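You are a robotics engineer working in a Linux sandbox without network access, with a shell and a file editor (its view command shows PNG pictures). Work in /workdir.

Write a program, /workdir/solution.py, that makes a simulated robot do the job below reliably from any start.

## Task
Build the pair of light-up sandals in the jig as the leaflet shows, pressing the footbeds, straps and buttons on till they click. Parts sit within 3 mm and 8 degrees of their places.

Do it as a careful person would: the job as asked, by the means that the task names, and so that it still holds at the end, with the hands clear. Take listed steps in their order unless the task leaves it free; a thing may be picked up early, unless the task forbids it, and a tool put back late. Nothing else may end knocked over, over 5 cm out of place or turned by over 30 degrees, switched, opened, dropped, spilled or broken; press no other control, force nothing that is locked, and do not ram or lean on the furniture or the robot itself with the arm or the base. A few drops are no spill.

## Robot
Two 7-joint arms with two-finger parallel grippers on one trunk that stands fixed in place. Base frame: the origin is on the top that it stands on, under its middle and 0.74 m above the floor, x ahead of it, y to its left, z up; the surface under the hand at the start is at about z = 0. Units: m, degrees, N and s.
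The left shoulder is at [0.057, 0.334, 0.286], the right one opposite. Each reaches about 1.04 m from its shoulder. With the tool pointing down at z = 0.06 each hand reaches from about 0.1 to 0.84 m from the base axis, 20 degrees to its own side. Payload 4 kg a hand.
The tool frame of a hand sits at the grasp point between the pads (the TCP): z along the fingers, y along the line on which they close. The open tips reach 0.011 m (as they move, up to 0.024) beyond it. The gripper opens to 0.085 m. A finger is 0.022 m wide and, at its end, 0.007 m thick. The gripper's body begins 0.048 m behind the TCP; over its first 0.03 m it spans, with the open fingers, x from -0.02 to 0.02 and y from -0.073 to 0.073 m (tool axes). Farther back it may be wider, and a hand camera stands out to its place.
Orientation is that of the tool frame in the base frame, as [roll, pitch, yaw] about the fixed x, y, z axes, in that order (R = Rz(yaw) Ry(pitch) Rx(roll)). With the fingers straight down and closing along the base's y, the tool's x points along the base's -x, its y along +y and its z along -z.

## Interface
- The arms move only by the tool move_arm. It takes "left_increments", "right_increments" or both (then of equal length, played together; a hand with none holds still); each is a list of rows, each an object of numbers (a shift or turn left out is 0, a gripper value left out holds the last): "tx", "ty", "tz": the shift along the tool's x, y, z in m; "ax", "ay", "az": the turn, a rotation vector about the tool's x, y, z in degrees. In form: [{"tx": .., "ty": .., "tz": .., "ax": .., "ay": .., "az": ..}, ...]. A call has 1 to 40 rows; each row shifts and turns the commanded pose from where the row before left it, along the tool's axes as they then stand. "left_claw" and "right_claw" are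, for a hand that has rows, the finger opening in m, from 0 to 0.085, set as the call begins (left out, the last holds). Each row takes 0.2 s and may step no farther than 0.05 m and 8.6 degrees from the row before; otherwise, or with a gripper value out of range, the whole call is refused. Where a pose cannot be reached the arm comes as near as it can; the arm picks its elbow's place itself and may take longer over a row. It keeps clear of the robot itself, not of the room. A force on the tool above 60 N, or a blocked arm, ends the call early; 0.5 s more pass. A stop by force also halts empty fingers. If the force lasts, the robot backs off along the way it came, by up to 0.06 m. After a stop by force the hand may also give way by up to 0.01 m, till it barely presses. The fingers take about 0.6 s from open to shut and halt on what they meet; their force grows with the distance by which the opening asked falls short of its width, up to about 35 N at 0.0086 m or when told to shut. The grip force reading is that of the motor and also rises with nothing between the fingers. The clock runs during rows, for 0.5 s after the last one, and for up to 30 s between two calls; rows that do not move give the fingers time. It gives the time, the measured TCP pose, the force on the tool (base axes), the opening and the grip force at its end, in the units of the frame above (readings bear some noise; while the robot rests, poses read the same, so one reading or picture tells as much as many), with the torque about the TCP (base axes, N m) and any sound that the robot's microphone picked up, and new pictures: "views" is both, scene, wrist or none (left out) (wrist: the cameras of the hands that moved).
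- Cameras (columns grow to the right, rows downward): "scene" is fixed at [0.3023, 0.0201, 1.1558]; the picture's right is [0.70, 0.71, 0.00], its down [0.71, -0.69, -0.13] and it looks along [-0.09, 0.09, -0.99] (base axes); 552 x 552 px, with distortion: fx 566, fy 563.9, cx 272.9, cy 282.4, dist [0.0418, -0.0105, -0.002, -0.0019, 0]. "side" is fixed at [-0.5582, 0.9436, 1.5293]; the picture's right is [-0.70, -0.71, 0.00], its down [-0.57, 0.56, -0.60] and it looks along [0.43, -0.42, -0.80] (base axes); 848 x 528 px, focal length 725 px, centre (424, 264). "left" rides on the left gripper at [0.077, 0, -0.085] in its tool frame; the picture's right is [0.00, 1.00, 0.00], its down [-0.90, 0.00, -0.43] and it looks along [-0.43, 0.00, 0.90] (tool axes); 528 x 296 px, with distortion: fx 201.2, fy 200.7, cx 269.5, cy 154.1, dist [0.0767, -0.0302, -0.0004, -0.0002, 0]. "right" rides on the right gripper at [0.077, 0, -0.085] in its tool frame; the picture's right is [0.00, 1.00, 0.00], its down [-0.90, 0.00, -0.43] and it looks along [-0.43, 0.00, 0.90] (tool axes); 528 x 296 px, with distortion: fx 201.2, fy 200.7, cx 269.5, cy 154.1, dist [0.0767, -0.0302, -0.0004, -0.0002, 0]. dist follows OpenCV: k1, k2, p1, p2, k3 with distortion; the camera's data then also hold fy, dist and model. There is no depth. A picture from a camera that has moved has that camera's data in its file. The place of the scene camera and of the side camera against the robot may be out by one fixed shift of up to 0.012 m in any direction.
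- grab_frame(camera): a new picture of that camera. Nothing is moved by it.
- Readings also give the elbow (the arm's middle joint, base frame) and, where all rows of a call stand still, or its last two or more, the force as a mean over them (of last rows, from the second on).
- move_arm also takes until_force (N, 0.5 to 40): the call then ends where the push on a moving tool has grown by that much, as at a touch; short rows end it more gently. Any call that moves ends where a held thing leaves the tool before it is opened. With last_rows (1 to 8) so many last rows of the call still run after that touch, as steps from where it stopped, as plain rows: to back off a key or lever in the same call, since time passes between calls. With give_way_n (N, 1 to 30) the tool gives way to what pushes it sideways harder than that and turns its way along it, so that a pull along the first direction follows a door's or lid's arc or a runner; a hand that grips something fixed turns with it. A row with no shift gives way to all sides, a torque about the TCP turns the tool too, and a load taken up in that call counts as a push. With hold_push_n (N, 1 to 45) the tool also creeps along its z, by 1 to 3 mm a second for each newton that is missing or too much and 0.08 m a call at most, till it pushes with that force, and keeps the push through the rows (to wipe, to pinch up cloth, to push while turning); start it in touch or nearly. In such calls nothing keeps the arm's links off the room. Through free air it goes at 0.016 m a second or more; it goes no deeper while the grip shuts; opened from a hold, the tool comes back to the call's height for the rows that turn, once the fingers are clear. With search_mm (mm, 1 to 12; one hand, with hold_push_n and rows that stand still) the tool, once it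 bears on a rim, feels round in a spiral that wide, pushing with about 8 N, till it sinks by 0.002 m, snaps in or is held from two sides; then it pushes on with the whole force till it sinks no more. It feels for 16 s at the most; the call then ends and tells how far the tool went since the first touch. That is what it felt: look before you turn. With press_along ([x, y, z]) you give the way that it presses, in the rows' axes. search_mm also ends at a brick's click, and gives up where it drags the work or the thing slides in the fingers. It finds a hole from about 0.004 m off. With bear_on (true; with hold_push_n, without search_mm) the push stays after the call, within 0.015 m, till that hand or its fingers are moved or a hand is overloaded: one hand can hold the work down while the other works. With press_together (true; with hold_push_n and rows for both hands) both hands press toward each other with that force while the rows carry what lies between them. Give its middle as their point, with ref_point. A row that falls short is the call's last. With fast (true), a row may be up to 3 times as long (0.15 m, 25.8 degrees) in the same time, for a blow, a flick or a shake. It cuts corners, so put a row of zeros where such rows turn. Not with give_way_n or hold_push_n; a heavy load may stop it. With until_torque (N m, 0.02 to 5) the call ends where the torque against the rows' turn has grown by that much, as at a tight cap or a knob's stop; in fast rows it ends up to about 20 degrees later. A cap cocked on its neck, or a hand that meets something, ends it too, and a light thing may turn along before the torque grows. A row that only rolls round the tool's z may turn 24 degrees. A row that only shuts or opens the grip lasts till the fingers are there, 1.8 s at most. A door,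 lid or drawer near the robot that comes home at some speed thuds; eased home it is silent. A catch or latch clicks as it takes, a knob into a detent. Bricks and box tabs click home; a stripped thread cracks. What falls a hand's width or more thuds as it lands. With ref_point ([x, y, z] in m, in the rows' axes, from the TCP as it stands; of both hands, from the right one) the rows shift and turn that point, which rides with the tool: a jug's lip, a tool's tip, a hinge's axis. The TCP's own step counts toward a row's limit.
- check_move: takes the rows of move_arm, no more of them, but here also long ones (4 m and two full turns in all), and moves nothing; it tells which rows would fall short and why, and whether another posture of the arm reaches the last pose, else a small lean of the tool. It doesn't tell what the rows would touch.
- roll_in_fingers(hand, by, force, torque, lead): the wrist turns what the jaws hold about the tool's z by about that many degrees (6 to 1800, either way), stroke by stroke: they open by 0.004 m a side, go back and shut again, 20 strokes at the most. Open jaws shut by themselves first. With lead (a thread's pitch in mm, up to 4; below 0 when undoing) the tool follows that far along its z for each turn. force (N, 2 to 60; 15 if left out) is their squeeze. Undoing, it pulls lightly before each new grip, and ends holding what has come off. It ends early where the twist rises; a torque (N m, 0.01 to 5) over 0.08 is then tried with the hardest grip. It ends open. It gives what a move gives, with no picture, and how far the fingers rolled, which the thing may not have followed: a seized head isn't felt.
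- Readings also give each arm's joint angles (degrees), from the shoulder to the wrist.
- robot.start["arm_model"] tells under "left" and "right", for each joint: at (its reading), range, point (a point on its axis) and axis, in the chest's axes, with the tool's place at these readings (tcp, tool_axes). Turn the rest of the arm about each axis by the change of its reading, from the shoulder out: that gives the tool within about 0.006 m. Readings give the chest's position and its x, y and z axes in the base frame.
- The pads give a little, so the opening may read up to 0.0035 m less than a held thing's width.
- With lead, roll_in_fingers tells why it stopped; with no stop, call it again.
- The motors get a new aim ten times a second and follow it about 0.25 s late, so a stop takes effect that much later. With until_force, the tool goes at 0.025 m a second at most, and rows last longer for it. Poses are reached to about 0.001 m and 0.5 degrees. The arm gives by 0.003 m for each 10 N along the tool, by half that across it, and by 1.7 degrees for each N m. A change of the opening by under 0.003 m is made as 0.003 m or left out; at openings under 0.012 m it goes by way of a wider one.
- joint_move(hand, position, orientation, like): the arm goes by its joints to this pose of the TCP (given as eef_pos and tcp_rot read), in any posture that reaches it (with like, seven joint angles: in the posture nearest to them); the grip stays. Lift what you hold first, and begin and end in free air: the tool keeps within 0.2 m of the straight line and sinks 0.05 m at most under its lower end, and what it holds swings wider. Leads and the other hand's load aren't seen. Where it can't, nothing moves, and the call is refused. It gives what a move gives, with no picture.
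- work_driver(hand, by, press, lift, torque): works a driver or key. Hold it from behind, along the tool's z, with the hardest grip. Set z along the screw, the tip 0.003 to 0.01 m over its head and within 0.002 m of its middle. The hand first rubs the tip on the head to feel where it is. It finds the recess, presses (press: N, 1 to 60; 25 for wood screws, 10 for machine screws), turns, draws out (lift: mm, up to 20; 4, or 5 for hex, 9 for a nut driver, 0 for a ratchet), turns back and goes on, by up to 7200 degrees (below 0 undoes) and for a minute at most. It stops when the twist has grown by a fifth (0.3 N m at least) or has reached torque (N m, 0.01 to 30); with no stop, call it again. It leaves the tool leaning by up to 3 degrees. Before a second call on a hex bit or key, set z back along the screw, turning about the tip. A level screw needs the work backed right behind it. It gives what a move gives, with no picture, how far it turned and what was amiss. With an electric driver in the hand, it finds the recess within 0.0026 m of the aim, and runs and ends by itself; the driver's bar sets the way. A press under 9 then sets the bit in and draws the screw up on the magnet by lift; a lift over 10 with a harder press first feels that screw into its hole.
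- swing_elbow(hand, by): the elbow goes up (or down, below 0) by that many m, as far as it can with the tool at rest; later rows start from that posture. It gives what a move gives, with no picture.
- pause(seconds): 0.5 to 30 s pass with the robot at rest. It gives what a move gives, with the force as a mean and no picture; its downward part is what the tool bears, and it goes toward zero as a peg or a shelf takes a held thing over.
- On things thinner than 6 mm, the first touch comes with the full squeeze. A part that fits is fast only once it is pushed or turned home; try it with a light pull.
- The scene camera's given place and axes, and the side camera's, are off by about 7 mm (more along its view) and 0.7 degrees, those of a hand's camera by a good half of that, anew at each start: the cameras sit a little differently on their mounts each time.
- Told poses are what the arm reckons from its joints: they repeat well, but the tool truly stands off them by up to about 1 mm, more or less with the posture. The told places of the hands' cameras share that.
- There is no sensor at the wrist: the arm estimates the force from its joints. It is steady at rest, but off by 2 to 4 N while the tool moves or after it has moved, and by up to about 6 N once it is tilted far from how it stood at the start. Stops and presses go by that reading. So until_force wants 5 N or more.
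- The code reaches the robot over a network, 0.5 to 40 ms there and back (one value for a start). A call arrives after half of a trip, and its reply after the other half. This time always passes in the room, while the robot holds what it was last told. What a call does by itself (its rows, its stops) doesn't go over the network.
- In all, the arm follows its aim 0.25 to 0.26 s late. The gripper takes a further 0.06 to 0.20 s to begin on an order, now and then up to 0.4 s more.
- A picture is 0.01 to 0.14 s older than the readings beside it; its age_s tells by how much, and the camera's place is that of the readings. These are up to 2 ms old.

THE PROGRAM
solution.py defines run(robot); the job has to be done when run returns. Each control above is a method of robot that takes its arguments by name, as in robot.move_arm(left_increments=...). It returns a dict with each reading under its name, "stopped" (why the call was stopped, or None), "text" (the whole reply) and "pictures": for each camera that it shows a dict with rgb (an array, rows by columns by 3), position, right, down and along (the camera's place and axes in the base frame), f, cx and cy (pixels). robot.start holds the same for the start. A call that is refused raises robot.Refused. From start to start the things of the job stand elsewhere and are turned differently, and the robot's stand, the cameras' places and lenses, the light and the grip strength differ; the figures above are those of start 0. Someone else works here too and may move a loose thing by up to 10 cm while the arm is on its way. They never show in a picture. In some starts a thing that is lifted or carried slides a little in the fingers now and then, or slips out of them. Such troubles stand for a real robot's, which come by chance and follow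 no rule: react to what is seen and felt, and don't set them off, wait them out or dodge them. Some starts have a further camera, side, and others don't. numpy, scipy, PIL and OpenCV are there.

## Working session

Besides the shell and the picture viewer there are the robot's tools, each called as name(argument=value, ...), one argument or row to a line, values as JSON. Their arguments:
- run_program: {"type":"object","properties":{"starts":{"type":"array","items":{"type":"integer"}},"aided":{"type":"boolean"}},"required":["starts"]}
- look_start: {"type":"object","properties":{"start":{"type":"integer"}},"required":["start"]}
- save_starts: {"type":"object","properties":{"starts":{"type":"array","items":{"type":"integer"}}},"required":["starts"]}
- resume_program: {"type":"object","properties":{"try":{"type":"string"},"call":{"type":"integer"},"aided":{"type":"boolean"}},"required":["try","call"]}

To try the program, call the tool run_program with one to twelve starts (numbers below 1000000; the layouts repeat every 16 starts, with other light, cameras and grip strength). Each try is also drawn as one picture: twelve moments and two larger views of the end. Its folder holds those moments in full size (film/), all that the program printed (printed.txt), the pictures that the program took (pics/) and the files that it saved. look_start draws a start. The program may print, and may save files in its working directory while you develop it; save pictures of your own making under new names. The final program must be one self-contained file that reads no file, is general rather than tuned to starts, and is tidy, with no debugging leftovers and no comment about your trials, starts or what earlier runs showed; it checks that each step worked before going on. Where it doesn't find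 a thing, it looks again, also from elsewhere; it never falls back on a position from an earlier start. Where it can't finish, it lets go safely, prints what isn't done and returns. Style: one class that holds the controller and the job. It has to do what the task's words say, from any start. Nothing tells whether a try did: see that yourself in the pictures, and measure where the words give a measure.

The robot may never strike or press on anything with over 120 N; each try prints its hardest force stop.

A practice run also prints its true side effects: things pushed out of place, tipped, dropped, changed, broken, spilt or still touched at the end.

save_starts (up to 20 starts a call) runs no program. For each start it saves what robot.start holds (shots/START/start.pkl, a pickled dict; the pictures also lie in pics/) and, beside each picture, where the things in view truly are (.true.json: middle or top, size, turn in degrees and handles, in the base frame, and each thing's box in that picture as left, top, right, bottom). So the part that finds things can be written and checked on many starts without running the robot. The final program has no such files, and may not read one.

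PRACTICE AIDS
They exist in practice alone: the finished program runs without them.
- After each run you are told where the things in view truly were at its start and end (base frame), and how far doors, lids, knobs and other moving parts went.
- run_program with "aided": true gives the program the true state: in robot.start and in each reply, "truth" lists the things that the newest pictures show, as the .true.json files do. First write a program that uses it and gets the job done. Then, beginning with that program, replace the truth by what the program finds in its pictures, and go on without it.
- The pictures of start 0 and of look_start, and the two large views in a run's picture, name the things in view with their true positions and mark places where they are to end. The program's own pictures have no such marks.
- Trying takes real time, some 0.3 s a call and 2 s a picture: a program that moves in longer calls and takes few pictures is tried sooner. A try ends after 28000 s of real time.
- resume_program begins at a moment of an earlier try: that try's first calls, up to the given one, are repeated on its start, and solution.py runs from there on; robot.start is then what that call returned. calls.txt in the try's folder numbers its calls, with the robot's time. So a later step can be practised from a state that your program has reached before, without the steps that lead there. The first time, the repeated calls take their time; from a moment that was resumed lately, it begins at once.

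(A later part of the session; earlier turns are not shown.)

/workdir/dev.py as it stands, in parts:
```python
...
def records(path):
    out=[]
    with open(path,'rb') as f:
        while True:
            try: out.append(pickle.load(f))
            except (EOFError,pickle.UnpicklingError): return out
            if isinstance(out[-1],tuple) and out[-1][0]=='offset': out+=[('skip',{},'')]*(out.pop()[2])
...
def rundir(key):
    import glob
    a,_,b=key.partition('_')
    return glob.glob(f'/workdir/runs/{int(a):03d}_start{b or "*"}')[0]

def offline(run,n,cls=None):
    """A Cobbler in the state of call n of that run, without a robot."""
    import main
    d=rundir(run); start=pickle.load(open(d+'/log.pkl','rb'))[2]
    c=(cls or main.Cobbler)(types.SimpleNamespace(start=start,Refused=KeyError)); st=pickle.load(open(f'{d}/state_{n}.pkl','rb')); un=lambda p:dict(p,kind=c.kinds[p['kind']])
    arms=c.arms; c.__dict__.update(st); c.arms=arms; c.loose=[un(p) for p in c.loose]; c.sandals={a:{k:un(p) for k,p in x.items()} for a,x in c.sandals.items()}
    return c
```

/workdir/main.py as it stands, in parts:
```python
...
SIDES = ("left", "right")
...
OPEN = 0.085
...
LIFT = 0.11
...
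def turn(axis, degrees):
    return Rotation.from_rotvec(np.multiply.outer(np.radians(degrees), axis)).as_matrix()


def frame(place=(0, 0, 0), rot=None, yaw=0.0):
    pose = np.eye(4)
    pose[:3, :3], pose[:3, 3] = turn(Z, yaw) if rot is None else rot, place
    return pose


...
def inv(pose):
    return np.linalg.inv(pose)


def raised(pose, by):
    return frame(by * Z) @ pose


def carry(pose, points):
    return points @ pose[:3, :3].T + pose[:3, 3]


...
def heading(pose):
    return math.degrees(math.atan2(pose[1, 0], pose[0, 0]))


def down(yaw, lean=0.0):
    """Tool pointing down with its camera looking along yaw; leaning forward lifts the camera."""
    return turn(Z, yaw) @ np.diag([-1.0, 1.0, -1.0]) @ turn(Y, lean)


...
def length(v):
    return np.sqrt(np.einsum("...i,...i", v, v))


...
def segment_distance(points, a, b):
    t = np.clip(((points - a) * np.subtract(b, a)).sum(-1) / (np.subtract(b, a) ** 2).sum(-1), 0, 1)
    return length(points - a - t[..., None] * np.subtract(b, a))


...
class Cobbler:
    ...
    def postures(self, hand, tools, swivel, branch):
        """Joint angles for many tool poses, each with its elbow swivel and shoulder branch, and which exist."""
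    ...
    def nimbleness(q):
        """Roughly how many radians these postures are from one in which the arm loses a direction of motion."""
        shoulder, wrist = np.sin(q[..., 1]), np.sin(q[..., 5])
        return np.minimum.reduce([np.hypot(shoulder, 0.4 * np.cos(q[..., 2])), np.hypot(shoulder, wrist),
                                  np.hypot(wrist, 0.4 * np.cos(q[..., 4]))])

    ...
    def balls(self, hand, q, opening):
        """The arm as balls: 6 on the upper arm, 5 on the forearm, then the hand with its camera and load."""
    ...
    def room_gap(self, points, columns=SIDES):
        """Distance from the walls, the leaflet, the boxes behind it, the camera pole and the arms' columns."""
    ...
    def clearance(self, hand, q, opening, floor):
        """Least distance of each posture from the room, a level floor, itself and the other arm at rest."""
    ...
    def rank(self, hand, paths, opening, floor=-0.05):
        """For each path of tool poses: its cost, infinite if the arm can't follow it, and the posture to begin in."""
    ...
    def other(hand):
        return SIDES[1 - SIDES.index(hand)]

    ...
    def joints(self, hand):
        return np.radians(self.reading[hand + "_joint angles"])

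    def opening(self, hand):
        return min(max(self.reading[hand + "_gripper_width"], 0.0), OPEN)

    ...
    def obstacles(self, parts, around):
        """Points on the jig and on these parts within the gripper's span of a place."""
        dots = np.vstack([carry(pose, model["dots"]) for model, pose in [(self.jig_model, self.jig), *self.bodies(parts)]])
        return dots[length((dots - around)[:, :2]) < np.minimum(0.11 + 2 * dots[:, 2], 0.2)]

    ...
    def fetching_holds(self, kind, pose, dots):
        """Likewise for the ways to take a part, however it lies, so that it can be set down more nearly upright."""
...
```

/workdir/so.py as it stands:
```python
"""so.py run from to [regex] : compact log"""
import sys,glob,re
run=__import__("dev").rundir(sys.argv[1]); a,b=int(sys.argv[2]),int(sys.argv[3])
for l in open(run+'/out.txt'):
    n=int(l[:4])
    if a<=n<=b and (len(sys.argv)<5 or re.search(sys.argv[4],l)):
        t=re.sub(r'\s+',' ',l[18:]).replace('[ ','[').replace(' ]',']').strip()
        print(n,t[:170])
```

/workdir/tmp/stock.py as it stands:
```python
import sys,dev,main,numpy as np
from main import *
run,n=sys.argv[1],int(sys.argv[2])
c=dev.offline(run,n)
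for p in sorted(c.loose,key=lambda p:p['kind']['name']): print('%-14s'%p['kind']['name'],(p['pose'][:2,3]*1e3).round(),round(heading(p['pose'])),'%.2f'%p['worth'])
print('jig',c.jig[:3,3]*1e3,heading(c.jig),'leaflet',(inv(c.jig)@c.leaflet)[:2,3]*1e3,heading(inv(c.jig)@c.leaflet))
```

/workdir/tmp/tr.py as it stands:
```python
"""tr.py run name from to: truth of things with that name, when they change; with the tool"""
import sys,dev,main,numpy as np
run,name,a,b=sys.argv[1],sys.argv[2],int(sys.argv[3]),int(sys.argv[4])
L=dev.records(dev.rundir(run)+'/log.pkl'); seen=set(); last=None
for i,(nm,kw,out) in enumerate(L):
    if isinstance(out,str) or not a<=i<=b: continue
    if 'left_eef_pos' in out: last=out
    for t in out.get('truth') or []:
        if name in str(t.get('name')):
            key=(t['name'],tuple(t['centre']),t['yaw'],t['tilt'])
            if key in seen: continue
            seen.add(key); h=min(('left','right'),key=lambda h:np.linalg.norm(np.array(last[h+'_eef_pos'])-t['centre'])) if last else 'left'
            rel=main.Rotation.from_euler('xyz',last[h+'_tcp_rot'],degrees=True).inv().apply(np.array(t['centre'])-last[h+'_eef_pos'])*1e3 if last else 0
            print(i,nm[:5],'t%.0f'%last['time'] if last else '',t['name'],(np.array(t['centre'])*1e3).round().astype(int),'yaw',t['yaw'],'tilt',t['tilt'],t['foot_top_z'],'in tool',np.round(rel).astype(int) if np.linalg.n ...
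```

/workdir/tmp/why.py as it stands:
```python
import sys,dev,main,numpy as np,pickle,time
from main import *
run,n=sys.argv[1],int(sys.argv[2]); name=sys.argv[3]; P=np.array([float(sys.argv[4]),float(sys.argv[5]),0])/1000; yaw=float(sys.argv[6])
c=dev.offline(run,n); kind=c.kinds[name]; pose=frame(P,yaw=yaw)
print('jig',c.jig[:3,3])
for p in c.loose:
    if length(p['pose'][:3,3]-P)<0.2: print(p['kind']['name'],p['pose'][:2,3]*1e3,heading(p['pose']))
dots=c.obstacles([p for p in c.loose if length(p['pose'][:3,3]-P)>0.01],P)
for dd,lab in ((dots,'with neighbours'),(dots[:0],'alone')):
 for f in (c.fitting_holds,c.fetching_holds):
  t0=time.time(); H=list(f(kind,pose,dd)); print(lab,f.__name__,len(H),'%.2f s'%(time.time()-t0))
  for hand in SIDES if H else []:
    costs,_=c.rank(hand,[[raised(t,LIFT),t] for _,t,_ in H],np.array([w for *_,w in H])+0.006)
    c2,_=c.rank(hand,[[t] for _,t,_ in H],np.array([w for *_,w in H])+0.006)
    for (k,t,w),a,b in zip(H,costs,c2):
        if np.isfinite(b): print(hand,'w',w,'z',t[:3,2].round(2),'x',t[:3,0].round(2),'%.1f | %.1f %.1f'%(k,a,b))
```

View /workdir/runs/019_start28/film.png

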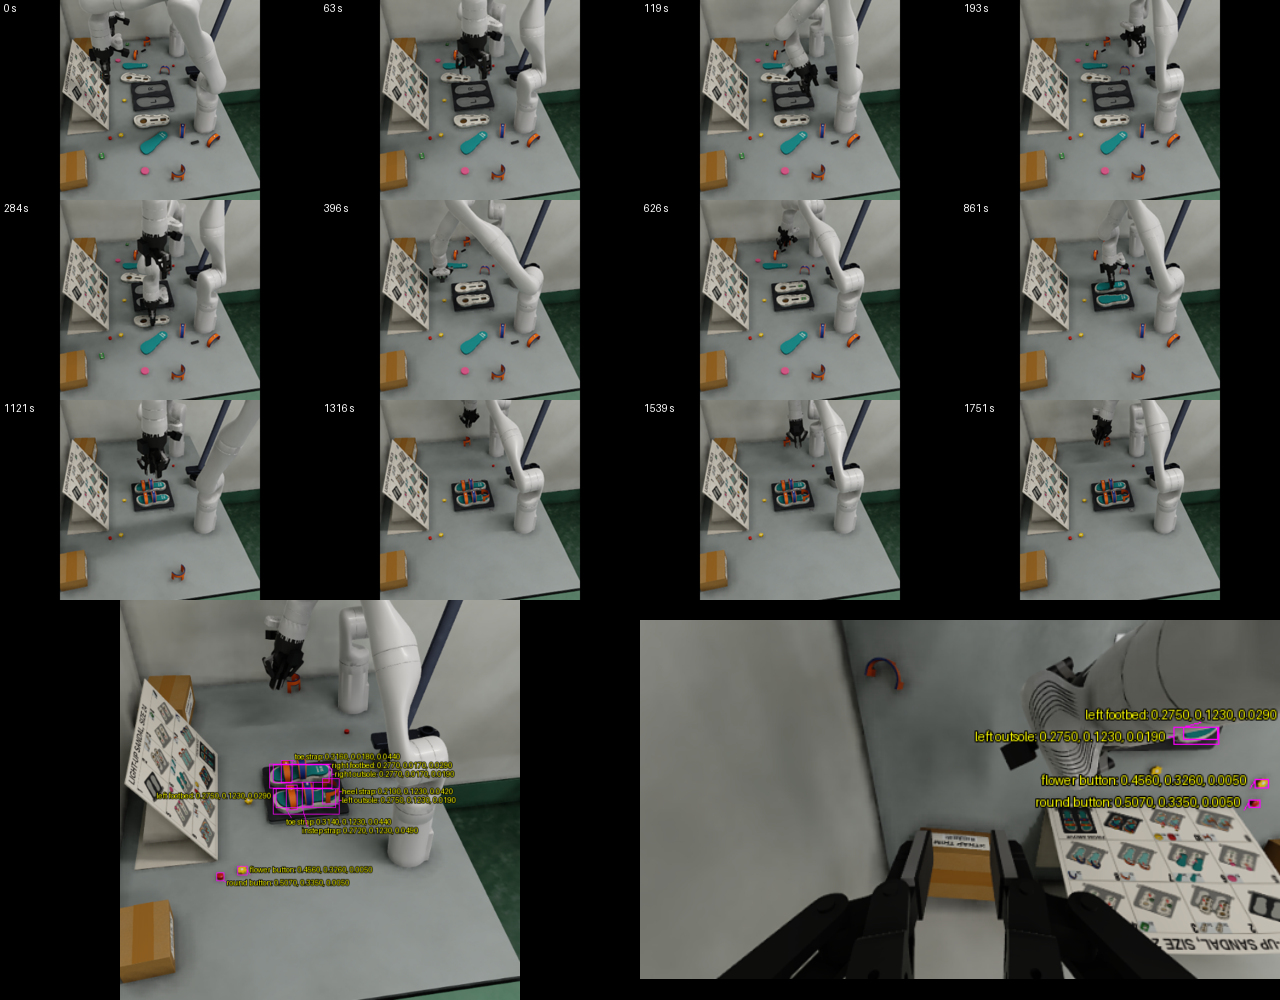

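```bash
cd /workdir; cat > tmp/refs.py <<'E'
import sys,dev,main,numpy as np
from main import *
for run in sys.argv[1:]:
    L=dev.records(dev.rundir(run)+'/log.pkl'); last=None; k=0
    for i,(n,kw,out) in enumerate(L):
        if isinstance(out,str) and n!='skip':
            k+=1
            if k<=12: print(run,i,n,kw.get('hand'),np.round(np.array(kw.get('position',[0]))*1e3),np.round(kw.get('like',[0])),'from',np.round(last[kw.get('hand','left')+'_joint angles']),out[:140])
        elif not isinstance(out,str) and 'left_eef_pos' in out: last=out
E
./py tmp/refs.py 19_28 19_33 19_26 19_29; ./py tmp/why.py 19_28 650 "heel strap" 232 -469 -113
```

```text
19_28 653 joint_move left [ 220. -460.  164.] [  72.   66.   -0.   27.  -18.   68. -136.] from [ 78.  22.   2. 108.   7.  29.  74.] it found no way there; nothing moved
19_28 655 joint_move left [ 220. -460.  164.] [  72.   66.   -0.   27.  -18.   68. -136.] from [79. 29. 10. 95.  0. 24. 53.] it found no way there; nothing moved
19_28 657 joint_move left [ 220. -460.  164.] [ 72.  66.   0.  27. -18.  68.  44.] from [79. 29. 10. 94.  0. 24. 53.] it found no way there; nothing moved
19_28 659 joint_move left [ 220. -460.  164.] [ 72.  66.   0.  27. -18.  68.  44.] from [ 82.  40.  15.  72. -19.  48.  13.] it found no way there; nothing moved
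19_28 673 joint_move left [ 213. -468.  129.] [ 79.  66. -13.  35.  25.  58. 148.] from [ 72.  21.   4.  73.  -0.  96. 170.] it found no way there; nothing moved
19_28 675 joint_move left [ 213. -468.  129.] [ 79.  66. -13.  35.  25.  58. 148.] from [ 72.  40.   4.  66.   7.  91. 167.] it found no way there; nothing moved
19_28 685 joint_move left [ 218. -459.  164.] [ 72.  65.  -0.  28. -18.  67.  45.] from [84. 45. 14. 76. 21. 57. 44.] it found no way there; nothing moved
19_28 687 joint_move left [ 218. -459.  164.] [ 72.  65.  -0.  28. -18.  67.  45.] from [82. 40. 14. 76.  9. 54. 48.] it found no way there; nothing moved
19_28 689 joint_move left [ 218. -459.  164.] [  72.   65.    0.   28.  -18.   67. -136.] from [82. 40. 14. 76.  9. 54. 48.] it found no way there; nothing moved
19_28 691 joint_move left [ 218. -459.  164.] [  72.   65.    0.   28.  -18.   67. -136.] from [  74.   63.    1.   34.  -22.   63. -125.] it found no way there; nothing moved
19_28 698 joint_move left [ 221. -459.  164.] [ 72.  65.   0.  28. -18.  67.  45.] from [80. 63.  8. 30. -7. 68.  4.] it found no way there; nothing moved
19_28 700 joint_move left [ 221. -459.  164.] [ 72.  65.   0.  28. -18.  67.  45.] from [ 78.  64.   2.  33. -10.  62.  15.] it found no way there; nothing moved
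19_33 267 joint_move left [ 370. -482.  179.] [ 81.  62.  15.  45.  17.  36. -67.] from [  78.   72.   -1.   14.  -11.   88. -119.] it found no way there; nothing moved
19_33 268 joint_move left [ 478. -174.  231.] [ 90.  44.  43.  80.  10.  42. -77.] from [  78.   72.   -1.   14.  -11.   88. -119.] it found no way there; nothing moved
19_33 269 joint_move left [ 512. -128.  250.] [ 88.  44.  40.  80.  27.  48. -66.] from [  78.   72.   -1.   14.  -11.   88. -119.] it found no way there; nothing moved
19_33 270 joint_move left [ 273. -444.  264.] [ 90.  45.  26.  66. -23.  29. -78.] from [  78.   72.   -1.   14.  -11.   88. -119.] it found no way there; nothing moved
19_26 252 joint_move left [ 226. -197.  114.] [ 70.  64.  -0.  41.  -4. 100. -10.] from [84. 34.  8. 84. 38. 54. 65.] it found no way there; nothing moved
19_26 254 joint_move left [ 226. -197.  114.] [ 70.  64.  -0.  41.  -4. 100. -10.] from [77. 41.  2. 71. 29. 72. 44.] it found no way there; nothing moved
19_26 329 joint_move left [ 227. -197.  114.] [ 70.  64.  -0.  41.  -4. 100. -10.] from [82. 42.  1. 63. 16. 79. 22.] it found no way there; nothing moved
19_26 331 joint_move left [ 227. -197.  114.] [ 70.  64.  -0.  41.  -4. 100. -10.] from [79. 48.  0. 54. 10. 84. 18.] it found no way there; nothing moved
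19_26 351 joint_move left [ 222. -199.  114.] [ 70.  64.   0.  41.  -4. 100. -10.] from [103.  14.  35. 130.   6.  26.  -1.] it found no way there; nothing moved
19_26 353 joint_move left [ 222. -199.  114.] [ 70.  64.   0.  41.  -4. 100. -10.] from [ 92.  26.  16. 104.   0.  45.  -6.] it found no way there; nothing moved
19_26 375 joint_move left [ 226. -203.  114.] [ 70.  65.   0.  38.  -4. 102. -10.] from [91. 38. 16. 73. 10. 87.  7.] it found no way there; nothing moved
19_26 377 joint_move left [ 226. -203.  114.] [ 70.  65.   0.  38.  -4. 102. -10.] from [88. 47. 15. 59.  5. 95.  6.] it found no way there; nothing moved
19_29 311 joint_move right [468.  12. 237.] [ 28.  28.  -1.  87. -23.  59. -65.] from [-49.  17.   3. 134.   1.  56.   3.] it found no way there; nothing moved
19_29 446 joint_move left [ 503. -168.  249.] [  81.   35.   28.   92.   40.   27. -120.] from [ 76.  62.  -1.  36.  14.  77. -70.] it found no way there; nothing moved
jig [0.28 0.07 0.  ]
heel strap [ 233.46 -469.6 ] -112.59140759776741
with neighbours fitting_holds 2 0.00 s
with neighbours fetching_holds 32 0.04 s
left w 0.0055 z [-0.17 -0.4  -0.9 ] x [ 0.35  0.83 -0.44] 2.1 | 1.7 0.4
left w 0.0055 z [-0.24 -0.57 -0.79] x [ 0.31  0.73 -0.62] 3.1 | inf 0.4
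left w 0.0055 z [-0.17 -0.4  -0.9 ] x [-0.35 -0.83  0.44] 2.1 | 1.7 0.4
left w 0.0055 z [-0.24 -0.57 -0.79] x [-0.31 -0.73  0.62] 3.1 | inf 0.2
alone fitting_holds 2 0.00 s
alone fetching_holds 32 0.06 s
left w 0.0055 z [-0.17 -0.4  -0.9 ] x [ 0.35  0.83 -0.44] 2.1 | 1.7 0.4
left w 0.0055 z [-0.24 -0.57 -0.79] x [ 0.31  0.73 -0.62] 3.1 | inf 0.4
left w 0.0055 z [-0.17 -0.4  -0.9 ] x [-0.35 -0.83  0.44] 2.1 | 1.7 0.4
left w 0.0055 z [-0.24 -0.57 -0.79] x [-0.31 -0.73  0.62] 3.1 | inf 0.2
```

```bash
cd /workdir; cat > tmp/refs2.py <<'E'
import sys,dev,main,numpy as np,types,glob
from main import *
rows=[]
for d in sorted(glob.glob('runs/019_*')):
    L=dev.records(d+'/log.pkl'); c=Cobbler(types.SimpleNamespace(start=L[0][2],Refused=KeyError)); last=L[0][2]
    for i,(n,kw,out) in enumerate(L):
        if n=='joint_move':
            h=kw['hand']; o=c.other(h); c.reading=last
            q=np.linspace(c.joints(h),np.radians(kw['like']),21)
            A,ra=c.balls(h,q,c.opening(h)); B,rb=c.balls(o,c.joints(o)[None],c.opening(o))
            g=(length(A[:,:,None]-B[0])-rb-ra[:,None]); gm=g.reshape(21,-1).min(1); j=np.unravel_index(g[-1].argmin(),g[-1].shape)
            pole=(segment_distance(A,(0.016, 0, 0.1), (-0.2, 0, 0.9))-0.022-ra).min(1)
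            rows.append((isinstance(out,str),d[-6:],i,h,gm[0],gm.min(),gm[-1],j,pole.min(),c.nimbleness(q).min()))
        if not isinstance(out,str) and 'left_eef_pos' in out: last=out
f=lambda r:print(r[0],r[1],r[2],r[3],'start %.0f min %.0f end %.0f'%tuple(1e3*np.array(r[4:7])),[int(x) for x in r[7]],'pole %.0f nimble %.2f'%(r[8]*1e3,r[9]))
seen=set()
for r in rows:
    if r[0] and (r[1],round(r[6]*200)) not in seen: seen.add((r[1],round(r[6]*200))); f(r)
print()
for r in sorted([r for r in rows if not r[0]],key=lambda r:r[5])[:22]: f(r)
E
./py tmp/refs2.py
```

```text
True tart26 252 left start 97 min -5 end -5 [10, 14] pole 144 nimble 0.68
True tart28 653 left start 94 min -4 end -4 [10, 12] pole 140 nimble 0.55
True tart28 685 left start 55 min -2 end -2 [10, 12] pole 121 nimble 0.80
True tart28 738 left start 25 min 18 end 18 [10, 19] pole 115 nimble 0.89
True tart28 791 right start 50 min -25 end -25 [18, 17] pole 264 nimble 0.40
True tart28 794 right start 44 min -10 end -10 [19, 17] pole 265 nimble 0.40
True tart28 798 right start 44 min -37 end -37 [20, 21] pole 264 nimble 0.40
True tart28 801 right start 39 min -31 end -31 [24, 16] pole 265 nimble 0.40
True tart28 807 right start 43 min -47 end -47 [25, 18] pole 264 nimble 0.40
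True tart28 811 right start 48 min -56 end -56 [24, 16] pole 265 nimble 0.35
True tart28 814 right start 23 min -61 end -61 [15, 10] pole 266 nimble 0.38
True tart28 830 left start 34 min 34 end 36 [21, 0] pole 122 nimble 0.97
True tart29 311 right start 528 min 371 end 371 [5, 5] pole 263 nimble 0.49
True tart29 446 left start 37 min 31 end 109 [10, 25] pole 139 nimble 0.55
True tart33 267 left start 27 min 27 end 57 [10, 14] pole 112 nimble 0.70
True tart33 268 left start 27 min 27 end 59 [10, 25] pole 94 nimble 0.75
True tart33 270 left start 27 min 22 end 22 [24, 12] pole 94 nimble 0.61

False tart28 852 left start 6 min 6 end 20 [10, 19] pole 138 nimble 0.97
False tart32 537 left start 6 min 6 end 35 [10, 3] pole 37 nimble 0.65
False tart28 848 left start 34 min 6 end 6 [10, 12] pole 109 nimble 0.83
False tart40 213 left start 7 min 7 end 247 [10, 25] pole 138 nimble 0.52
False tart40 201 left start 350 min 7 end 7 [21, 0] pole 138 nimble 0.44
False tart32 525 left start 31 min 8 end 8 [10, 3] pole 48 nimble 0.63
False tart32 524 left start 414 min 9 end 30 [10, 4] pole 45 nimble 0.42
False tart26 328 left start 47 min 10 end 33 [19, 0] pole 103 nimble 0.77
False tart30 671 left start 45 min 12 end 29 [10, 12] pole 127 nimble 0.50
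False tart33 256 left start 149 min 13 end 25 [17, 0] pole 52 nimble 0.70
False tart28 693 left start 49 min 14 end 15 [10, 19] pole 104 nimble 0.93
False tart28 697 left start 14 min 14 end 27 [10, 19] pole 116 nimble 0.93
False tart28 828 left start 15 min 15 end 33 [10, 19] pole 128 nimble 0.93
False tart28 825 left start 191 min 15 end 15 [10, 19] pole 69 nimble 0.54
False tart29 35 left start 17 min 16 end 52 [10, 25] pole 171 nimble 0.71
False tart28 692 left start 16 min 16 end 50 [8, 2] pole 107 nimble 0.97
False tart28 817 right start 21 min 17 end 22 [23, 17] pole 265 nimble 0.40
False tart29 33 left start 129 min 17 end 17 [19, 0] pole 171 nimble 0.50
False tart28 690 left start 76 min 18 end 18 [10, 14] pole 138 nimble 0.75
False tart39 336 left start 18 min 18 end 93 [10, 25] pole 128 nimble 0.73
False tart28 772 left start 31 min 18 end 18 [10, 19] pole 115 nimble 0.88
False tart26 309 left start 67 min 18 end 48 [24, 0] pole 133 nimble 0.70
```

```bash
cd /workdir; python3 so.py 19_33 478 502 '>|NOTE' | cut -c1-120 | head -30;  ./py tmp/why.py 19_33 481 "toe strap" 187 -495 -164; ./py tmp/stock.py 19_33 481
```

```text
481 > install ==== right toe strap
481 > pick [187.15 -496.74] 16 worth 0.38
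481 NOTE toe strap for the right sandal: no hand can get at it
481 > search
481 > travel right [256.63 -429.68 178.98] yaw 30 lean 25
481 > travel left [304.7 444.01 450.] yaw -155 lean 0
484 > pick [185.37 -496.41] 16 worth 0.27
484 NOTE toe strap for the right sandal: no hand can get at it
484 > search
484 > travel right [256.63 -429.68 178.98] yaw 30 lean 25
486 > pick [185.37 -496.63] 16 worth 0.26
486 NOTE toe strap for the right sandal: no hand can get at it
486 > search
486 > travel right [212.56 -424.92 189.45] yaw -120 lean 15
488 > pick [186.25 -496.38] 17 worth 0.34
488 NOTE toe strap for the right sandal: no hand can get at it
488 > search
488 > travel right [256.63 -429.68 178.98] yaw 30 lean 25
490 > pick [184.79 -496.93] 16 worth 0.27
490 NOTE toe strap for the right sandal: no hand can get at it
490 > search
490 > travel right [256.63 -429.68 178.98] yaw 30 lean 25
492 > pick [185.16 -496.65] 16 worth 0.27
492 NOTE toe strap for the right sandal: no hand can get at it
492 > search
492 > travel right [187.91 -471.1 196.57] yaw 150 lean 0
495 > pick [184.84 -494.67] 16 worth 0.31
495 NOTE toe strap for the right sandal: no hand can get at it
495 > search
495 > travel right [212.56 -424.92 189.45] yaw -120 lean 15
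jig [ 0.28  0.07 -0.  ]
heel strap [ 179.06 -349.75] 177.5344094014253
toe strap [ 187.15 -496.74] 15.91059583353735
flower button [ 319.19 -366.45] 51.889356308577774
with neighbours fitting_holds 2 0.00 s
with neighbours fetching_holds 34 0.06 s
alone fitting_holds 2 0.00 s
alone fetching_holds 36 0.04 s
arch shank     [106. 328.] -9 -0.19
flower button  [ 319. -366.] 52 0.53
flower button  [194. 436.] 59 0.54
heel strap     [ 179. -350.] 178 0.57
heel strap     [333. 500.] -96 0.43
instep strap   [ 405. -266.] 173 0.55
instep strap   [418. 277.] 43 0.58
round button   [212. 508.] 0 0.61
round button   [ 335. -189.] 0 0.52
toe strap      [ 187. -497.] 16 0.38
jig [276.51  69.75  -0.06] -90.0107894126536 leaflet [-39.57 216.35] 0.3007343122216026
```

```bash
cd /workdir; cat > tmp/a.py <<'E'
import sys,dev,main,numpy as np,pickle,time
from main import *
def test(run,n,name,x,y,yaw,spot):
    P=np.array([x,y,0])/1000; c=dev.offline(run,n); kind=c.kinds[name]; pose=frame(P,yaw=yaw)
    if spot:
      r,h,lean,b=spot
      for hand in SIDES:
        base=c.arms[hand]['shoulder']*[1,1,0]; bb=b if hand=='right' else 25
        cost,q=c.rank(hand,[[frame(base+turn(Z,bb)@[r,0,h],down(bb,lean))]],OPEN); c.resting[hand]=c.balls(hand,q,OPEN)
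        if hand=='right': print(spot,'cost %.1f'%cost[0],np.degrees(q[0]).round(),'low %.2f'%(c.resting[hand][0][0,5:,2]-c.resting[hand][1][5:]).min())
    H=list(c.fetching_holds(kind,pose,np.zeros((0,3))))
    for hand in SIDES:
        costs,_=c.rank(hand,[[raised(t,LIFT),t] for _,t,_ in H],np.array([w for *_,w in H])+0.006)
        print('   ',run,hand,[(w,round(float(np.degrees(np.arccos(-t[2,2])))),round(float(k+a),1)) for (k,t,w),a in zip(H,costs) if np.isfinite(a)])
for spot in (None,(0.385,0.66,50,0),(0.3,0.66,50,0),(0.25,0.68,50,0),(0.38,0.78,58,0)):
    test('19_33',481,'toe strap',187,-495,16,spot); test('19_28',650,'heel strap',232,-469,-113,spot)
E
./py tmp/a.py
```

```text
    19_33 left []
    19_33 right []
    19_28 left [(0.0055, 26, 3.8), (0.0055, 26, 3.8)]
    19_28 right []
(0.385, 0.66, 50, 0) cost inf [0. 0. 0. 0. 0. 0. 0.] low 0.64
    19_33 left []
    19_33 right []
(0.385, 0.66, 50, 0) cost inf [0. 0. 0. 0. 0. 0. 0.] low 0.64
    19_28 left [(0.0055, 26, 2.5), (0.0055, 38, 3.5), (0.0055, 26, 2.5), (0.0055, 38, 3.4)]
    19_28 right []
(0.3, 0.66, 50, 0) cost inf [0. 0. 0. 0. 0. 0. 0.] low 0.64
    19_33 left []
    19_33 right []
(0.3, 0.66, 50, 0) cost inf [0. 0. 0. 0. 0. 0. 0.] low 0.64
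    19_28 left [(0.0055, 26, 2.5), (0.0055, 38, 3.5), (0.0055, 26, 2.5), (0.0055, 38, 3.4)]
    19_28 right []
(0.25, 0.68, 50, 0) cost inf [0. 0. 0. 0. 0. 0. 0.] low 0.64
    19_33 left []
    19_33 right []
(0.25, 0.68, 50, 0) cost inf [0. 0. 0. 0. 0. 0. 0.] low 0.64
    19_28 left [(0.0055, 26, 2.5), (0.0055, 38, 3.5), (0.0055, 26, 2.5), (0.0055, 38, 3.4)]
    19_28 right []
(0.38, 0.78, 58, 0) cost inf [0. 0. 0. 0. 0. 0. 0.] low 0.64
    19_33 left []
    19_33 right []
(0.38, 0.78, 58, 0) cost inf [0. 0. 0. 0. 0. 0. 0.] low 0.64
    19_28 left [(0.0055, 26, 2.5), (0.0055, 38, 3.5), (0.0055, 26, 2.5), (0.0055, 38, 3.4)]
    19_28 right []
```

```bash
cd /workdir; cat > tmp/a.py <<'E'
import sys,dev,main,numpy as np,pickle,time
from main import *
c=dev.offline('19_33',481); hand='right'
for r,h,lean,b in [(0.385,0.66,-50,0),(0.3,0.66,-50,0),(0.38,0.78,-58,0),(0.385,0.66,50,180)]:
    base=c.arms[hand]['shoulder']*[1,1,0]
    cost,q=c.rank(hand,[[frame(base+[r,0,h],down(b,lean))]],OPEN); R=c.balls(hand,q,OPEN)
    print(r,h,lean,'cost %.1f'%cost[0],np.degrees(q[0]).round(),'low %.2f'%(R[0][0,5:,2]-R[1][5:]).min())
    if r==0.3: c.resting[hand]=R
kind=c.kinds['toe strap']; pose=frame([0.187,-0.495,0],yaw=16)
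H=list(c.fetching_holds(kind,pose,np.zeros((0,3))))
for k,t,w in H:
  for hand in SIDES:
    out=[]
    for T in (t,raised(t,LIFT)):
        sw=np.radians(np.tile([0,-12,12,-26,26,-42,42,-60,60],2)); br=np.repeat([1,-1],9)
        q,ok=c.postures(hand,np.array([T]*18),sw,br); lim=c.arms[hand]['range']; slack=np.degrees(np.minimum(q-lim[:,0],lim[:,1]-q)).min(1)
        ok2=ok&(slack>2); g=c.clearance(hand,q,w+0.006,-0.05)
        out.append('-' if not ok.any() else 'lim' if not ok2.any() else '%.0f'%(g[ok2].max()*1e3))
    if out[0]!='-' and out[0]!='lim' and float(out[0])>-12: print(hand,'w',w,'z',t[:3,2].round(2),'x',t[:3,0].round(2),t[:3,3].round(3),'%.1f'%k,out)
E
./py tmp/a.py
```

```text
0.385 0.66 -50 cost 0.5 [ 42. -19.  19.  74.  23.  76. 163.] low 0.62
0.3 0.66 -50 cost 0.5 [ 30. -27.   6.  78.  21.  81. 163.] low 0.60
0.38 0.78 -58 cost 1.0 [ -49.  -12.  -22.   49.  -26.   86. -167.] low 0.63
0.385 0.66 50 cost 0.3 [ -1. -16.   0.  74.  -1.  73.   1.] low 0.63
right w 0.0238 z [-0.59 -0.17 -0.79] x [-0.76 -0.22  0.62] [ 0.2  -0.49  0.05] 1.1 ['-9', '-9']
right w 0.0238 z [-0.7  -0.2  -0.68] x [-0.66 -0.19  0.73] [ 0.2  -0.49  0.05] 1.3 ['-6', '-6']
right w 0.0238 z [-0.8  -0.23 -0.56] x [-0.54 -0.15  0.83] [ 0.2  -0.49  0.05] 1.6 ['-4', '-4']
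right w 0.0238 z [-0.59 -0.17 -0.79] x [ 0.76  0.22 -0.62] [ 0.2  -0.49  0.05] 1.1 ['-9', '-9']
```

```bash
cd /workdir; sed -i "s/if out\[0\]!='-' and out\[0\]!='lim' and float(out\[0\])>-12:/if hand=='left' and t[1,2]<-0.15:/" tmp/a.py; ./py tmp/a.py | tail -n +5
```

```text
left w 0.0238 z [-0.59 -0.17 -0.79] x [-0.76 -0.22  0.62] [ 0.2  -0.49  0.05] 1.1 ['-', '-']
left w 0.0238 z [-0.7  -0.2  -0.68] x [-0.66 -0.19  0.73] [ 0.2  -0.49  0.05] 1.3 ['-', '-']
left w 0.0238 z [-0.8  -0.23 -0.56] x [-0.54 -0.15  0.83] [ 0.2  -0.49  0.05] 1.6 ['-', '-']
left w 0.0238 z [-0.59 -0.17 -0.79] x [ 0.76  0.22 -0.62] [ 0.2  -0.49  0.05] 1.1 ['-', '-']
left w 0.0715 z [ 0.07 -0.23 -0.97] x [ 0.27 -0.93  0.24] [ 0.19 -0.49  0.03] 0.4 ['-', '-']
left w 0.0715 z [ 0.12 -0.42 -0.9 ] x [ 0.25 -0.86  0.44] [ 0.19 -0.49  0.03] 0.8 ['-21', '1']
left w 0.0715 z [ 0.17 -0.59 -0.79] x [ 0.22 -0.76  0.62] [ 0.19 -0.49  0.02] 1.1 ['-34', '-10']
left w 0.0715 z [ 0.2  -0.7  -0.68] x [ 0.19 -0.66  0.73] [ 0.18 -0.49  0.02] 1.3 ['-14', '-25']
left w 0.0715 z [ 0.23 -0.8  -0.56] x [ 0.15 -0.54  0.83] [ 0.18 -0.49  0.02] 1.6 ['-13', '-21']
left w 0.0715 z [ 0.07 -0.23 -0.97] x [-0.27  0.93 -0.24] [ 0.19 -0.49  0.03] 0.4 ['-', '-']
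left w 0.0715 z [ 0.12 -0.42 -0.9 ] x [-0.25  0.86 -0.44] [ 0.19 -0.49  0.03] 0.8 ['-20', '1']
left w 0.0715 z [ 0.17 -0.59 -0.79] x [-0.22  0.76 -0.62] [ 0.19 -0.49  0.02] 1.1 ['-34', '-10']
```

```bash
cd /workdir; cat > tmp/cover0.py <<'E'
import sys,dev,main,numpy as np,pickle,time
from main import *
from multiprocessing import Pool
c=dev.offline('19_33',481); c.loose=[]; c.sandals={s:{} for s in SIDES}
def one(seed):
    r=np.random.default_rng(seed)
    c.jig=frame([r.choice([0.275,0.275,r.uniform(0.2,0.275)]),r.uniform(-0.2,0.18),0],yaw=-90); c.leaflet=c.jig@frame([r.uniform(-0.05,0.05),r.uniform(0.2,0.24),0],yaw=r.uniform(-6,6))
    for hand in SIDES:
        base=c.arms[hand]['shoulder']*[1,1,0]; c.resting[hand]=c.balls(hand,np.radians([[0,-16,0,74,0,73,0]]),OPEN)
    name=r.choice(['light module','arch shank','ball cushion','toe strap','instep strap','heel strap','round button','flower button']); kind=c.kinds[name]
    while True:
        pose=c.jig@frame([r.uniform(-0.58,0.58),r.uniform(-0.27,0.27),0],yaw=r.uniform(0,360)); d=carry(pose,kind['model']['dots'])
        if c.room_gap(d).min()>0.015 and (abs(carry(inv(c.jig),d)[:,:2]).max(1)>0.13).all(): break
    dots=c.obstacles([],pose[:3,3]); res=[]
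    for var in ('plain','skew','roll'):
        H=[]
        for s in ([0] if var=='plain' else (-20,20) if var=='skew' else (-12,12)):
            if var=='roll':
                H+=[(k,frame(t[:3,3],turn(np.cross(t[:3,1],Z),s)@t[:3,:3]),w) for k,t,w in c.fetching_holds(kind,pose,dots)]
            else: H+=[(k,t,w+0.0005*abs(s)) for k,t,w in c.fetching_holds(kind,pose@frame(yaw=s),dots) if w+0.0005*abs(s)<0.08]
        ok=bool(H) and any(np.isfinite(c.rank(hand,[[raised(t,LIFT),t] for _,t,_ in H],np.array([w for *_,w in H])+0.006)[0]).any() for hand in SIDES)
        res.append(ok)
        if ok and var=='plain': break
    return name,res,c.jig[:2,3],pose[:2,3],heading(pose),carry(inv(c.jig),pose[:3,3])[:2],(inv(c.leaflet)@pose)[:2,3]
R=Pool(2).map(one,range(1500))
for n,res,j,p,y,rel,lf in R:
    if not res[0]: print('%-14s'%n,[int(x) for x in res],'jig',(j*1e3).round(),'at',(p*1e3).round(),round(y),'rel',(rel*1e3).round(),'leaf',(lf*1e3).round())
E
time OMP_NUM_THREADS=1 ./py tmp/cover0.py > tmp/cover.txt; wc -l tmp/cover.txt; sort -k3,5 tmp/cover.txt | head -70
```

```text
21 tmp/cover.txt
arch shank     [0, 0, 0] jig [249.  90.] at [  32. -482.] -174 rel [ 572. -217.] leaf [ 628. -394.]
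arch shank     [0, 0, 0] jig [275. 106.] at [  75. -442.] 3 rel [ 548. -200.] leaf [ 534. -387.]
heel strap     [0, 0, 0] jig [275. -35.] at [ 541. -319.] 85 rel [283. 266.] leaf [271.  32.]
heel strap     [0, 0, 0] jig [275. 111.] at [  78. -442.] -133 rel [ 554. -197.] leaf [ 629. -366.]
arch shank     [0, 1, 1] jig [275.  34.] at [  76. -499.] 55 rel [ 533. -199.] leaf [ 519. -446.]
arch shank     [0, 1, 1] jig [275.  41.] at [81. 13.] -8 rel [  28. -194.] leaf [  68. -425.]
heel strap     [0, 1, 1] jig [ 270. -131.] at [ 500. -708.] -179 rel [577. 231.] leaf [588.  23.]
instep strap   [0, 0, 0] jig [275.  28.] at [ 533. -231.] 165 rel [258. 258.] leaf [253.  53.]
instep strap   [0, 0, 0] jig [275.  69.] at [  25. -417.] 70 rel [ 486. -250.] leaf [ 424. -476.]
light module   [0, 0, 0] jig [275.  81.] at [  55. -430.] -40 rel [ 511. -220.] leaf [ 575. -403.]
light module   [0, 0, 0] jig [275. 146.] at [ 128. -425.] 97 rel [ 571. -147.] leaf [ 614. -371.]
instep strap   [0, 1, 0] jig [275.  35.] at [ 531. -514.] -76 rel [550. 256.] leaf [568.  18.]
instep strap   [0, 1, 1] jig [250.  69.] at [  34. -488.] 165 rel [ 557. -216.] leaf [ 579. -447.]
instep strap   [0, 1, 1] jig [275.  44.] at [  49. -524.] -24 rel [ 568. -226.] leaf [ 520. -464.]
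light module   [0, 1, 1] jig [ 275. -171.] at [80. -9.] 6 rel [-162. -195.] leaf [-141. -419.]
light module   [0, 1, 1] jig [249. 162.] at [ 161. -397.] 169 rel [559. -88.] leaf [ 491. -353.]
light module   [0, 1, 1] jig [270.  28.] at [  81. -519.] -175 rel [ 547. -189.] leaf [ 510. -437.]
round button   [0, 1, 1] jig [244. -45.] at [  67. -611.] 101 rel [ 566. -177.] leaf [ 528. -422.]
round button   [0, 1, 1] jig [275. 134.] at [ 115. -430.] -70 rel [ 565. -160.] leaf [ 514. -364.]
flower button  [0, 0, 0] jig [275. 111.] at [  53. -424.] -139 rel [ 535. -222.] leaf [ 534. -418.]
flower button  [0, 1, 1] jig [263.  76.] at [  48. -502.] -118 rel [ 578. -215.] leaf [ 579. -442.]
real	1m33.436s
user	2m58.885s
sys	0m0.222s
```

```bash
cd /workdir; python3 so.py 19_29 785 850 | cut -c1-130 | head -70; ./py tmp/tr.py 19_29 "round" 785 850 | cut -c1-110| head -30
```

```text
785 fit look_closely q0.57 d [0.53 0.75 -0.] [-0. -0. 0.] at [27.58 228.4 -0.] 0.0
786 pick r z51.4 err [0.6 -0.15 -0.1] F [-1.3, -0.7, 0.8] w21.9 g 0.0
787 pick r z26.6 err [0.4 0.15 -0.5] F [0.4, -1.8, 0.8] w21.9 g 0.1
788 grasp r z26.7 err [0.5 0.25 -0.4] F [0.4, -1.6, 1.0] w15.6 g 30.9
789 grasp r z26.7 err [0.5 0.25 -0.4] F [0.4, -1.6, 1.0] w15.6 g 30.8
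790 pick r z37.5 err [0.1 0.65 0.4] F [-0.2, -0.8, -0.5] w15.6 g 31.0
791 rise r z138.1 err [0.1 0.35 -0.19] F [-0.1, -0.8, -1.0] w15.6 g 31.0
791 > set_aside
791 > travel right [334.54 178.81 136.7] yaw 180 lean 14
795 put_down r z81.1 err [0. 0. 0.] F [-0.7, 0.8, 1.7] w3.6 g 0.0 {'stopped': 'stopped in row 4 (right hand): the held thing left 
795 NOTE round button for the left sandal: it slipped out of the fingers
796 rise r z134.7 err [-0.5 0.2 0.66] F [0.3, 0.0, -1.6] w3.6 g 0.1
796 > search
796 > travel right [341.24 178.83 195.18] yaw 180 lean 0
798 > travel left [320.17 141.88 111.34] yaw -150 lean 25
798 > travel right [329.9 -330.1 450.] yaw 180 lean 0
801 > travel left [346.27 141.88 111.34] yaw -30 lean 25
804 > travel left [333.22 164.48 111.34] yaw 90 lean 25
807 > pick [334.74 149.77] 16 worth 1.00
807 > travel left [334.74 149.77 137.15] yaw 16 lean 0
810 hover l z137.2 err [-0.04 -0.07 0.05] F [1.5, 0.0, -0.1] w21.9 g 0.0
811 > travel left [334.01 149.65 137.15] yaw 0 lean 0
813 hover l z137.4 err [0.39 -0.25 0.25] F [1.4, -0.3, 0.5] w21.9 g 0.1
815 pick l z50.6 err [-0.29 -0.16 0.05] F [1.4, -0.3, 1.5] w21.9 g 0.1
816 fit look_closely q0.70 d [-0.51 0.33 0.] [0. -0. 0.] at [333.38 149.89 -0.] 30.0
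817 pick l z50.9 err [0.52 -0.29 0.35] F [1.5, -0.3, 1.5] w21.9 g 0.1
818 pick l z27.4 err [-0.18 0.01 0.25] F [1.1, -0.7, 0.0] w21.9 g 0.1
819 grasp l z27.5 err [-0.18 0.01 0.35] F [1.2, -0.8, 0.2] w15.1 g 30.4
820 grasp l z27.5 err [-0.18 0.01 0.35] F [1.2, -0.8, 0.1] w15.1 g 31.1
821 pick l z37.4 err [-0.08 -0.19 0.25] F [0.8, -0.1, 0.7] w15.1 g 30.8
822 rise l z139.4 err [-0.38 -0.09 -0.09] F [1.1, -0.4, -0.4] w15.1 g 31.3
823 fit see_load q0.34 d [-0.66 0.38 0.] [0. 0.01 -0.] at [332.38 149.8 111.9] 30.0
823 > place
823 > travel left [275.43 22.34 137.5] yaw -31 lean 0
825 fit see_load q0.37 d [0.24 -0.13 -0.] [0. 0. -0.] at [274.82 21.32 110.1] -0.7
825 fit see_support q0.92 d [-0.98 -3.53 0.02] [0. 0. 1.01] at [271.44 23.59 18.07] -89.7
826 place l z113.0 err [-0.07 0.5 -0.07] F [1.3, 0.7, 1.3] w15.1 g 30.9
827 fit see_load q0.37 d [0.15 -0.08 -0.] [0. 0. -0.] at [271.39 24.08 85.5] 0.4
827 fit see_support q0.85 d [-0.34 -0.03 0.03] [0. 0. -0.06] at [271.4 23.93 18.1] -89.8
827 > enter home z 101.0
828 enter l z108.2 err [0.41 -0.42 -0.31] F [2.1, 0.4, 1.5] w15.1 g 30.6
829 sink l z107.0 err [0.35 -0.08 0.1] F [1.3, 0.5, 1.6] w15.1 g 31.3
830 sink l z106.3 err [0.72 -0.17 1.] F [1.5, 0.1, 4.7] w15.1 g 31.0
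831 sink l z106.0 err [0.66 -0.68 2.3] F [1.4, -0.8, 9.3] w15.1 g 31.0
832 enter l z107.6 err [0.26 -0.18 -0.1] F [2.8, -0.4, 1.8] w15.1 g 31.1
833 enter l z108.6 err [0.73 -0.18 0.09] F [2.8, -0.2, 1.4] w15.1 g 31.3
834 sink l z106.8 err [-0.13 0.01 -0.11] F [2.2, -0.1, 2.4] w15.1 g 30.7
835 sink l z106.2 err [0.22 -0.52 0.89] F [2.1, -0.4, 4.4] w15.1 g 30.6
836 sink l z106.0 err [0.41 -0.91 2.29] F [1.7, -0.4, 8.1] w15.1 g 30.9
837 enter l z107.6 err [0.31 -0.31 -0.11] F [2.6, -0.3, 1.4] w15.1 g 31.3
838 enter l z108.7 err [0.39 -0.27 0.2] F [2.0, 0.3, 1.3] w15.1 g 31.1
839 sink l z106.6 err [0.53 0.16 -0.3] F [1.7, 0.0, 1.2] w15.1 g 30.4
840 sink l z106.3 err [1.01 0.05 1.] F [1.6, -0.2, 4.1] w15.1 g 30.5
841 sink l z106.1 err [0.97 -0.44 2.4] F [1.8, 0.3, 5.6] w15.1 g 31.2
842 enter l z107.4 err [0.67 -0.34 -0.3] F [0.6, -0.1, 0.2] w15.1 g 31.1
843 enter l z108.5 err [0.31 0.08 -0.01] F [1.2, -0.2, 1.4] w15.1 g 30.1
844 sink l z107.3 err [0.4 0.01 0.39] F [0.5, 0.0, 1.2] w15.1 g 30.5
845 sink l z106.5 err [0.63 -0.41 1.19] F [0.6, 0.2, 3.3] w15.1 g 30.4
846 sink l z106.3 err [0.52 -0.77 2.59] F [1.9, -0.1, 5.9] w15.1 g 30.5
847 enter l z107.5 err [0.02 -0.17 -0.21] F [1.0, 0.2, 1.3] w15.1 g 30.9
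848 enter l z108.7 err [0.22 -0.52 0.2] F [1.4, 0.4, 0.5] w15.1 g 31.0
849 sink l z107.4 err [0.05 0.04 0.5] F [1.5, -0.3, 0.3] w15.1 g 30.7
850 sink l z106.3 err [0.21 -0.04 1.] F [1.5, 0.1, 3.2] w15.1 g 30.6
785 grab_  round button [ 28 229   5] yaw -51.0 tilt 0 [0.0, 0.011] in tool 0  
788 move_ t1524 round button [ 28 228   5] yaw -51.0 tilt 0 [0.0, 0.011] in tool [ 1  0 22]  
790 move_ t1526 round button [ 27 229  16] yaw -51.0 tilt 0 [0.011, 0.021] in tool [ 0  1 22]  
791 move_ t1529 round button [ 27 228 116] yaw -51.0 tilt 0 [0.111, 0.122] in tool [ 1  0 23]  
792 joint t1536 round button [454 -88 172] yaw -170.0 tilt 15 [0.165, 0.179] in tool [ 0  0 22]  
793 joint t1538 round button [339 179 115] yaw -111.0 tilt 0 [0.11, 0.12] in tool [ 1  1 22]  
795 move_ t1540 round button [335 150   5] yaw 105.0 tilt 180 [0.0, 0.011] in tool [ 17 -29  74] stopped in ro
819 move_ t1584 round button [335 150   6] yaw 105.0 tilt 178 [0.0, 0.011] in tool [ 2  0 22]  
821 move_ t1586 round button [335 150  15] yaw 105.0 tilt 178 [0.01, 0.021] in tool [ 2  0 22]  
822 move_ t1589 round button [334 150 118] yaw 105.0 tilt 178 [0.112, 0.123] in tool [ 1  0 21]  
824 joint t1590 round button [276  21 116] yaw 74.0 tilt 178 [0.11, 0.121] in tool [ 1  0 22]  
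826 move_ t1592 round button [273  23  91] yaw 76.0 tilt 178 [0.085, 0.097] in tool [ 2  0 22]  
828 move_ t1593 round button [273  23  86] yaw 76.0 tilt 178 [0.081, 0.092] in tool [ 1  0 22]  
829 move_ t1594 round button [273  23  85] yaw 75.0 tilt 178 [0.079, 0.091] in tool [ 2  0 22]  
830 move_ t1595 round button [273  23  84] yaw 75.0 tilt 178 [0.079, 0.09] in tool [ 1  0 22]  
831 move_ t1596 round button [273  23  84] yaw 76.0 tilt 178 [0.079, 0.09] in tool [ 1  0 22]  
832 move_ t1597 round button [272  23  86] yaw 76.0 tilt 178 [0.08, 0.091] in tool [ 1  0 22]  
833 move_ t1597 round button [274  22  87] yaw 76.0 tilt 178 [0.081, 0.092] in tool [ 2  1 22]  
834 move_ t1598 round button [273  23  85] yaw 76.0 tilt 178 [0.079, 0.091] in tool [ 1  0 22]  
835 move_ t1599 round button [273  22  84] yaw 75.0 tilt 178 [0.079, 0.09] in tool [ 1  1 22]  
836 move_ t1600 round button [274  22  84] yaw 75.0 tilt 178 [0.079, 0.09] in tool [ 2  0 22]  
837 move_ t1600 round button [273  23  86] yaw 75.0 tilt 178 [0.08, 0.091] in tool [ 1  0 22]  
838 move_ t1601 round button [272  23  87] yaw 76.0 tilt 178 [0.081, 0.092] in tool [ 1  0 22]  
839 move_ t1602 round button [272  24  85] yaw 76.0 tilt 178 [0.079, 0.091] in tool [ 1  0 22]  
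840 move_ t1602 round button [272  23  84] yaw 75.0 tilt 178 [0.079, 0.09] in tool [ 1  1 22]  
842 move_ t1604 round button [271  23  86] yaw 76.0 tilt 178 [0.08, 0.091] in tool [ 1  1 21]  
843 move_ t1605 round button [273  22  87] yaw 76.0 tilt 178 [0.081, 0.092] in tool [ 2  0 22]  
844 move_ t1605 round button [273  22  85] yaw 76.0 tilt 178 [0.08, 0.091] in tool [ 2  0 22]  
845 move_ t1606 round button [273  22  85] yaw 75.0 tilt 178 [0.079, 0.09] in tool [ 1  0 22]  
846 move_ t1607 round button [273  22  84] yaw 76.0 tilt 178 [0.079, 0.09] in tool [ 1  0 22]  
```

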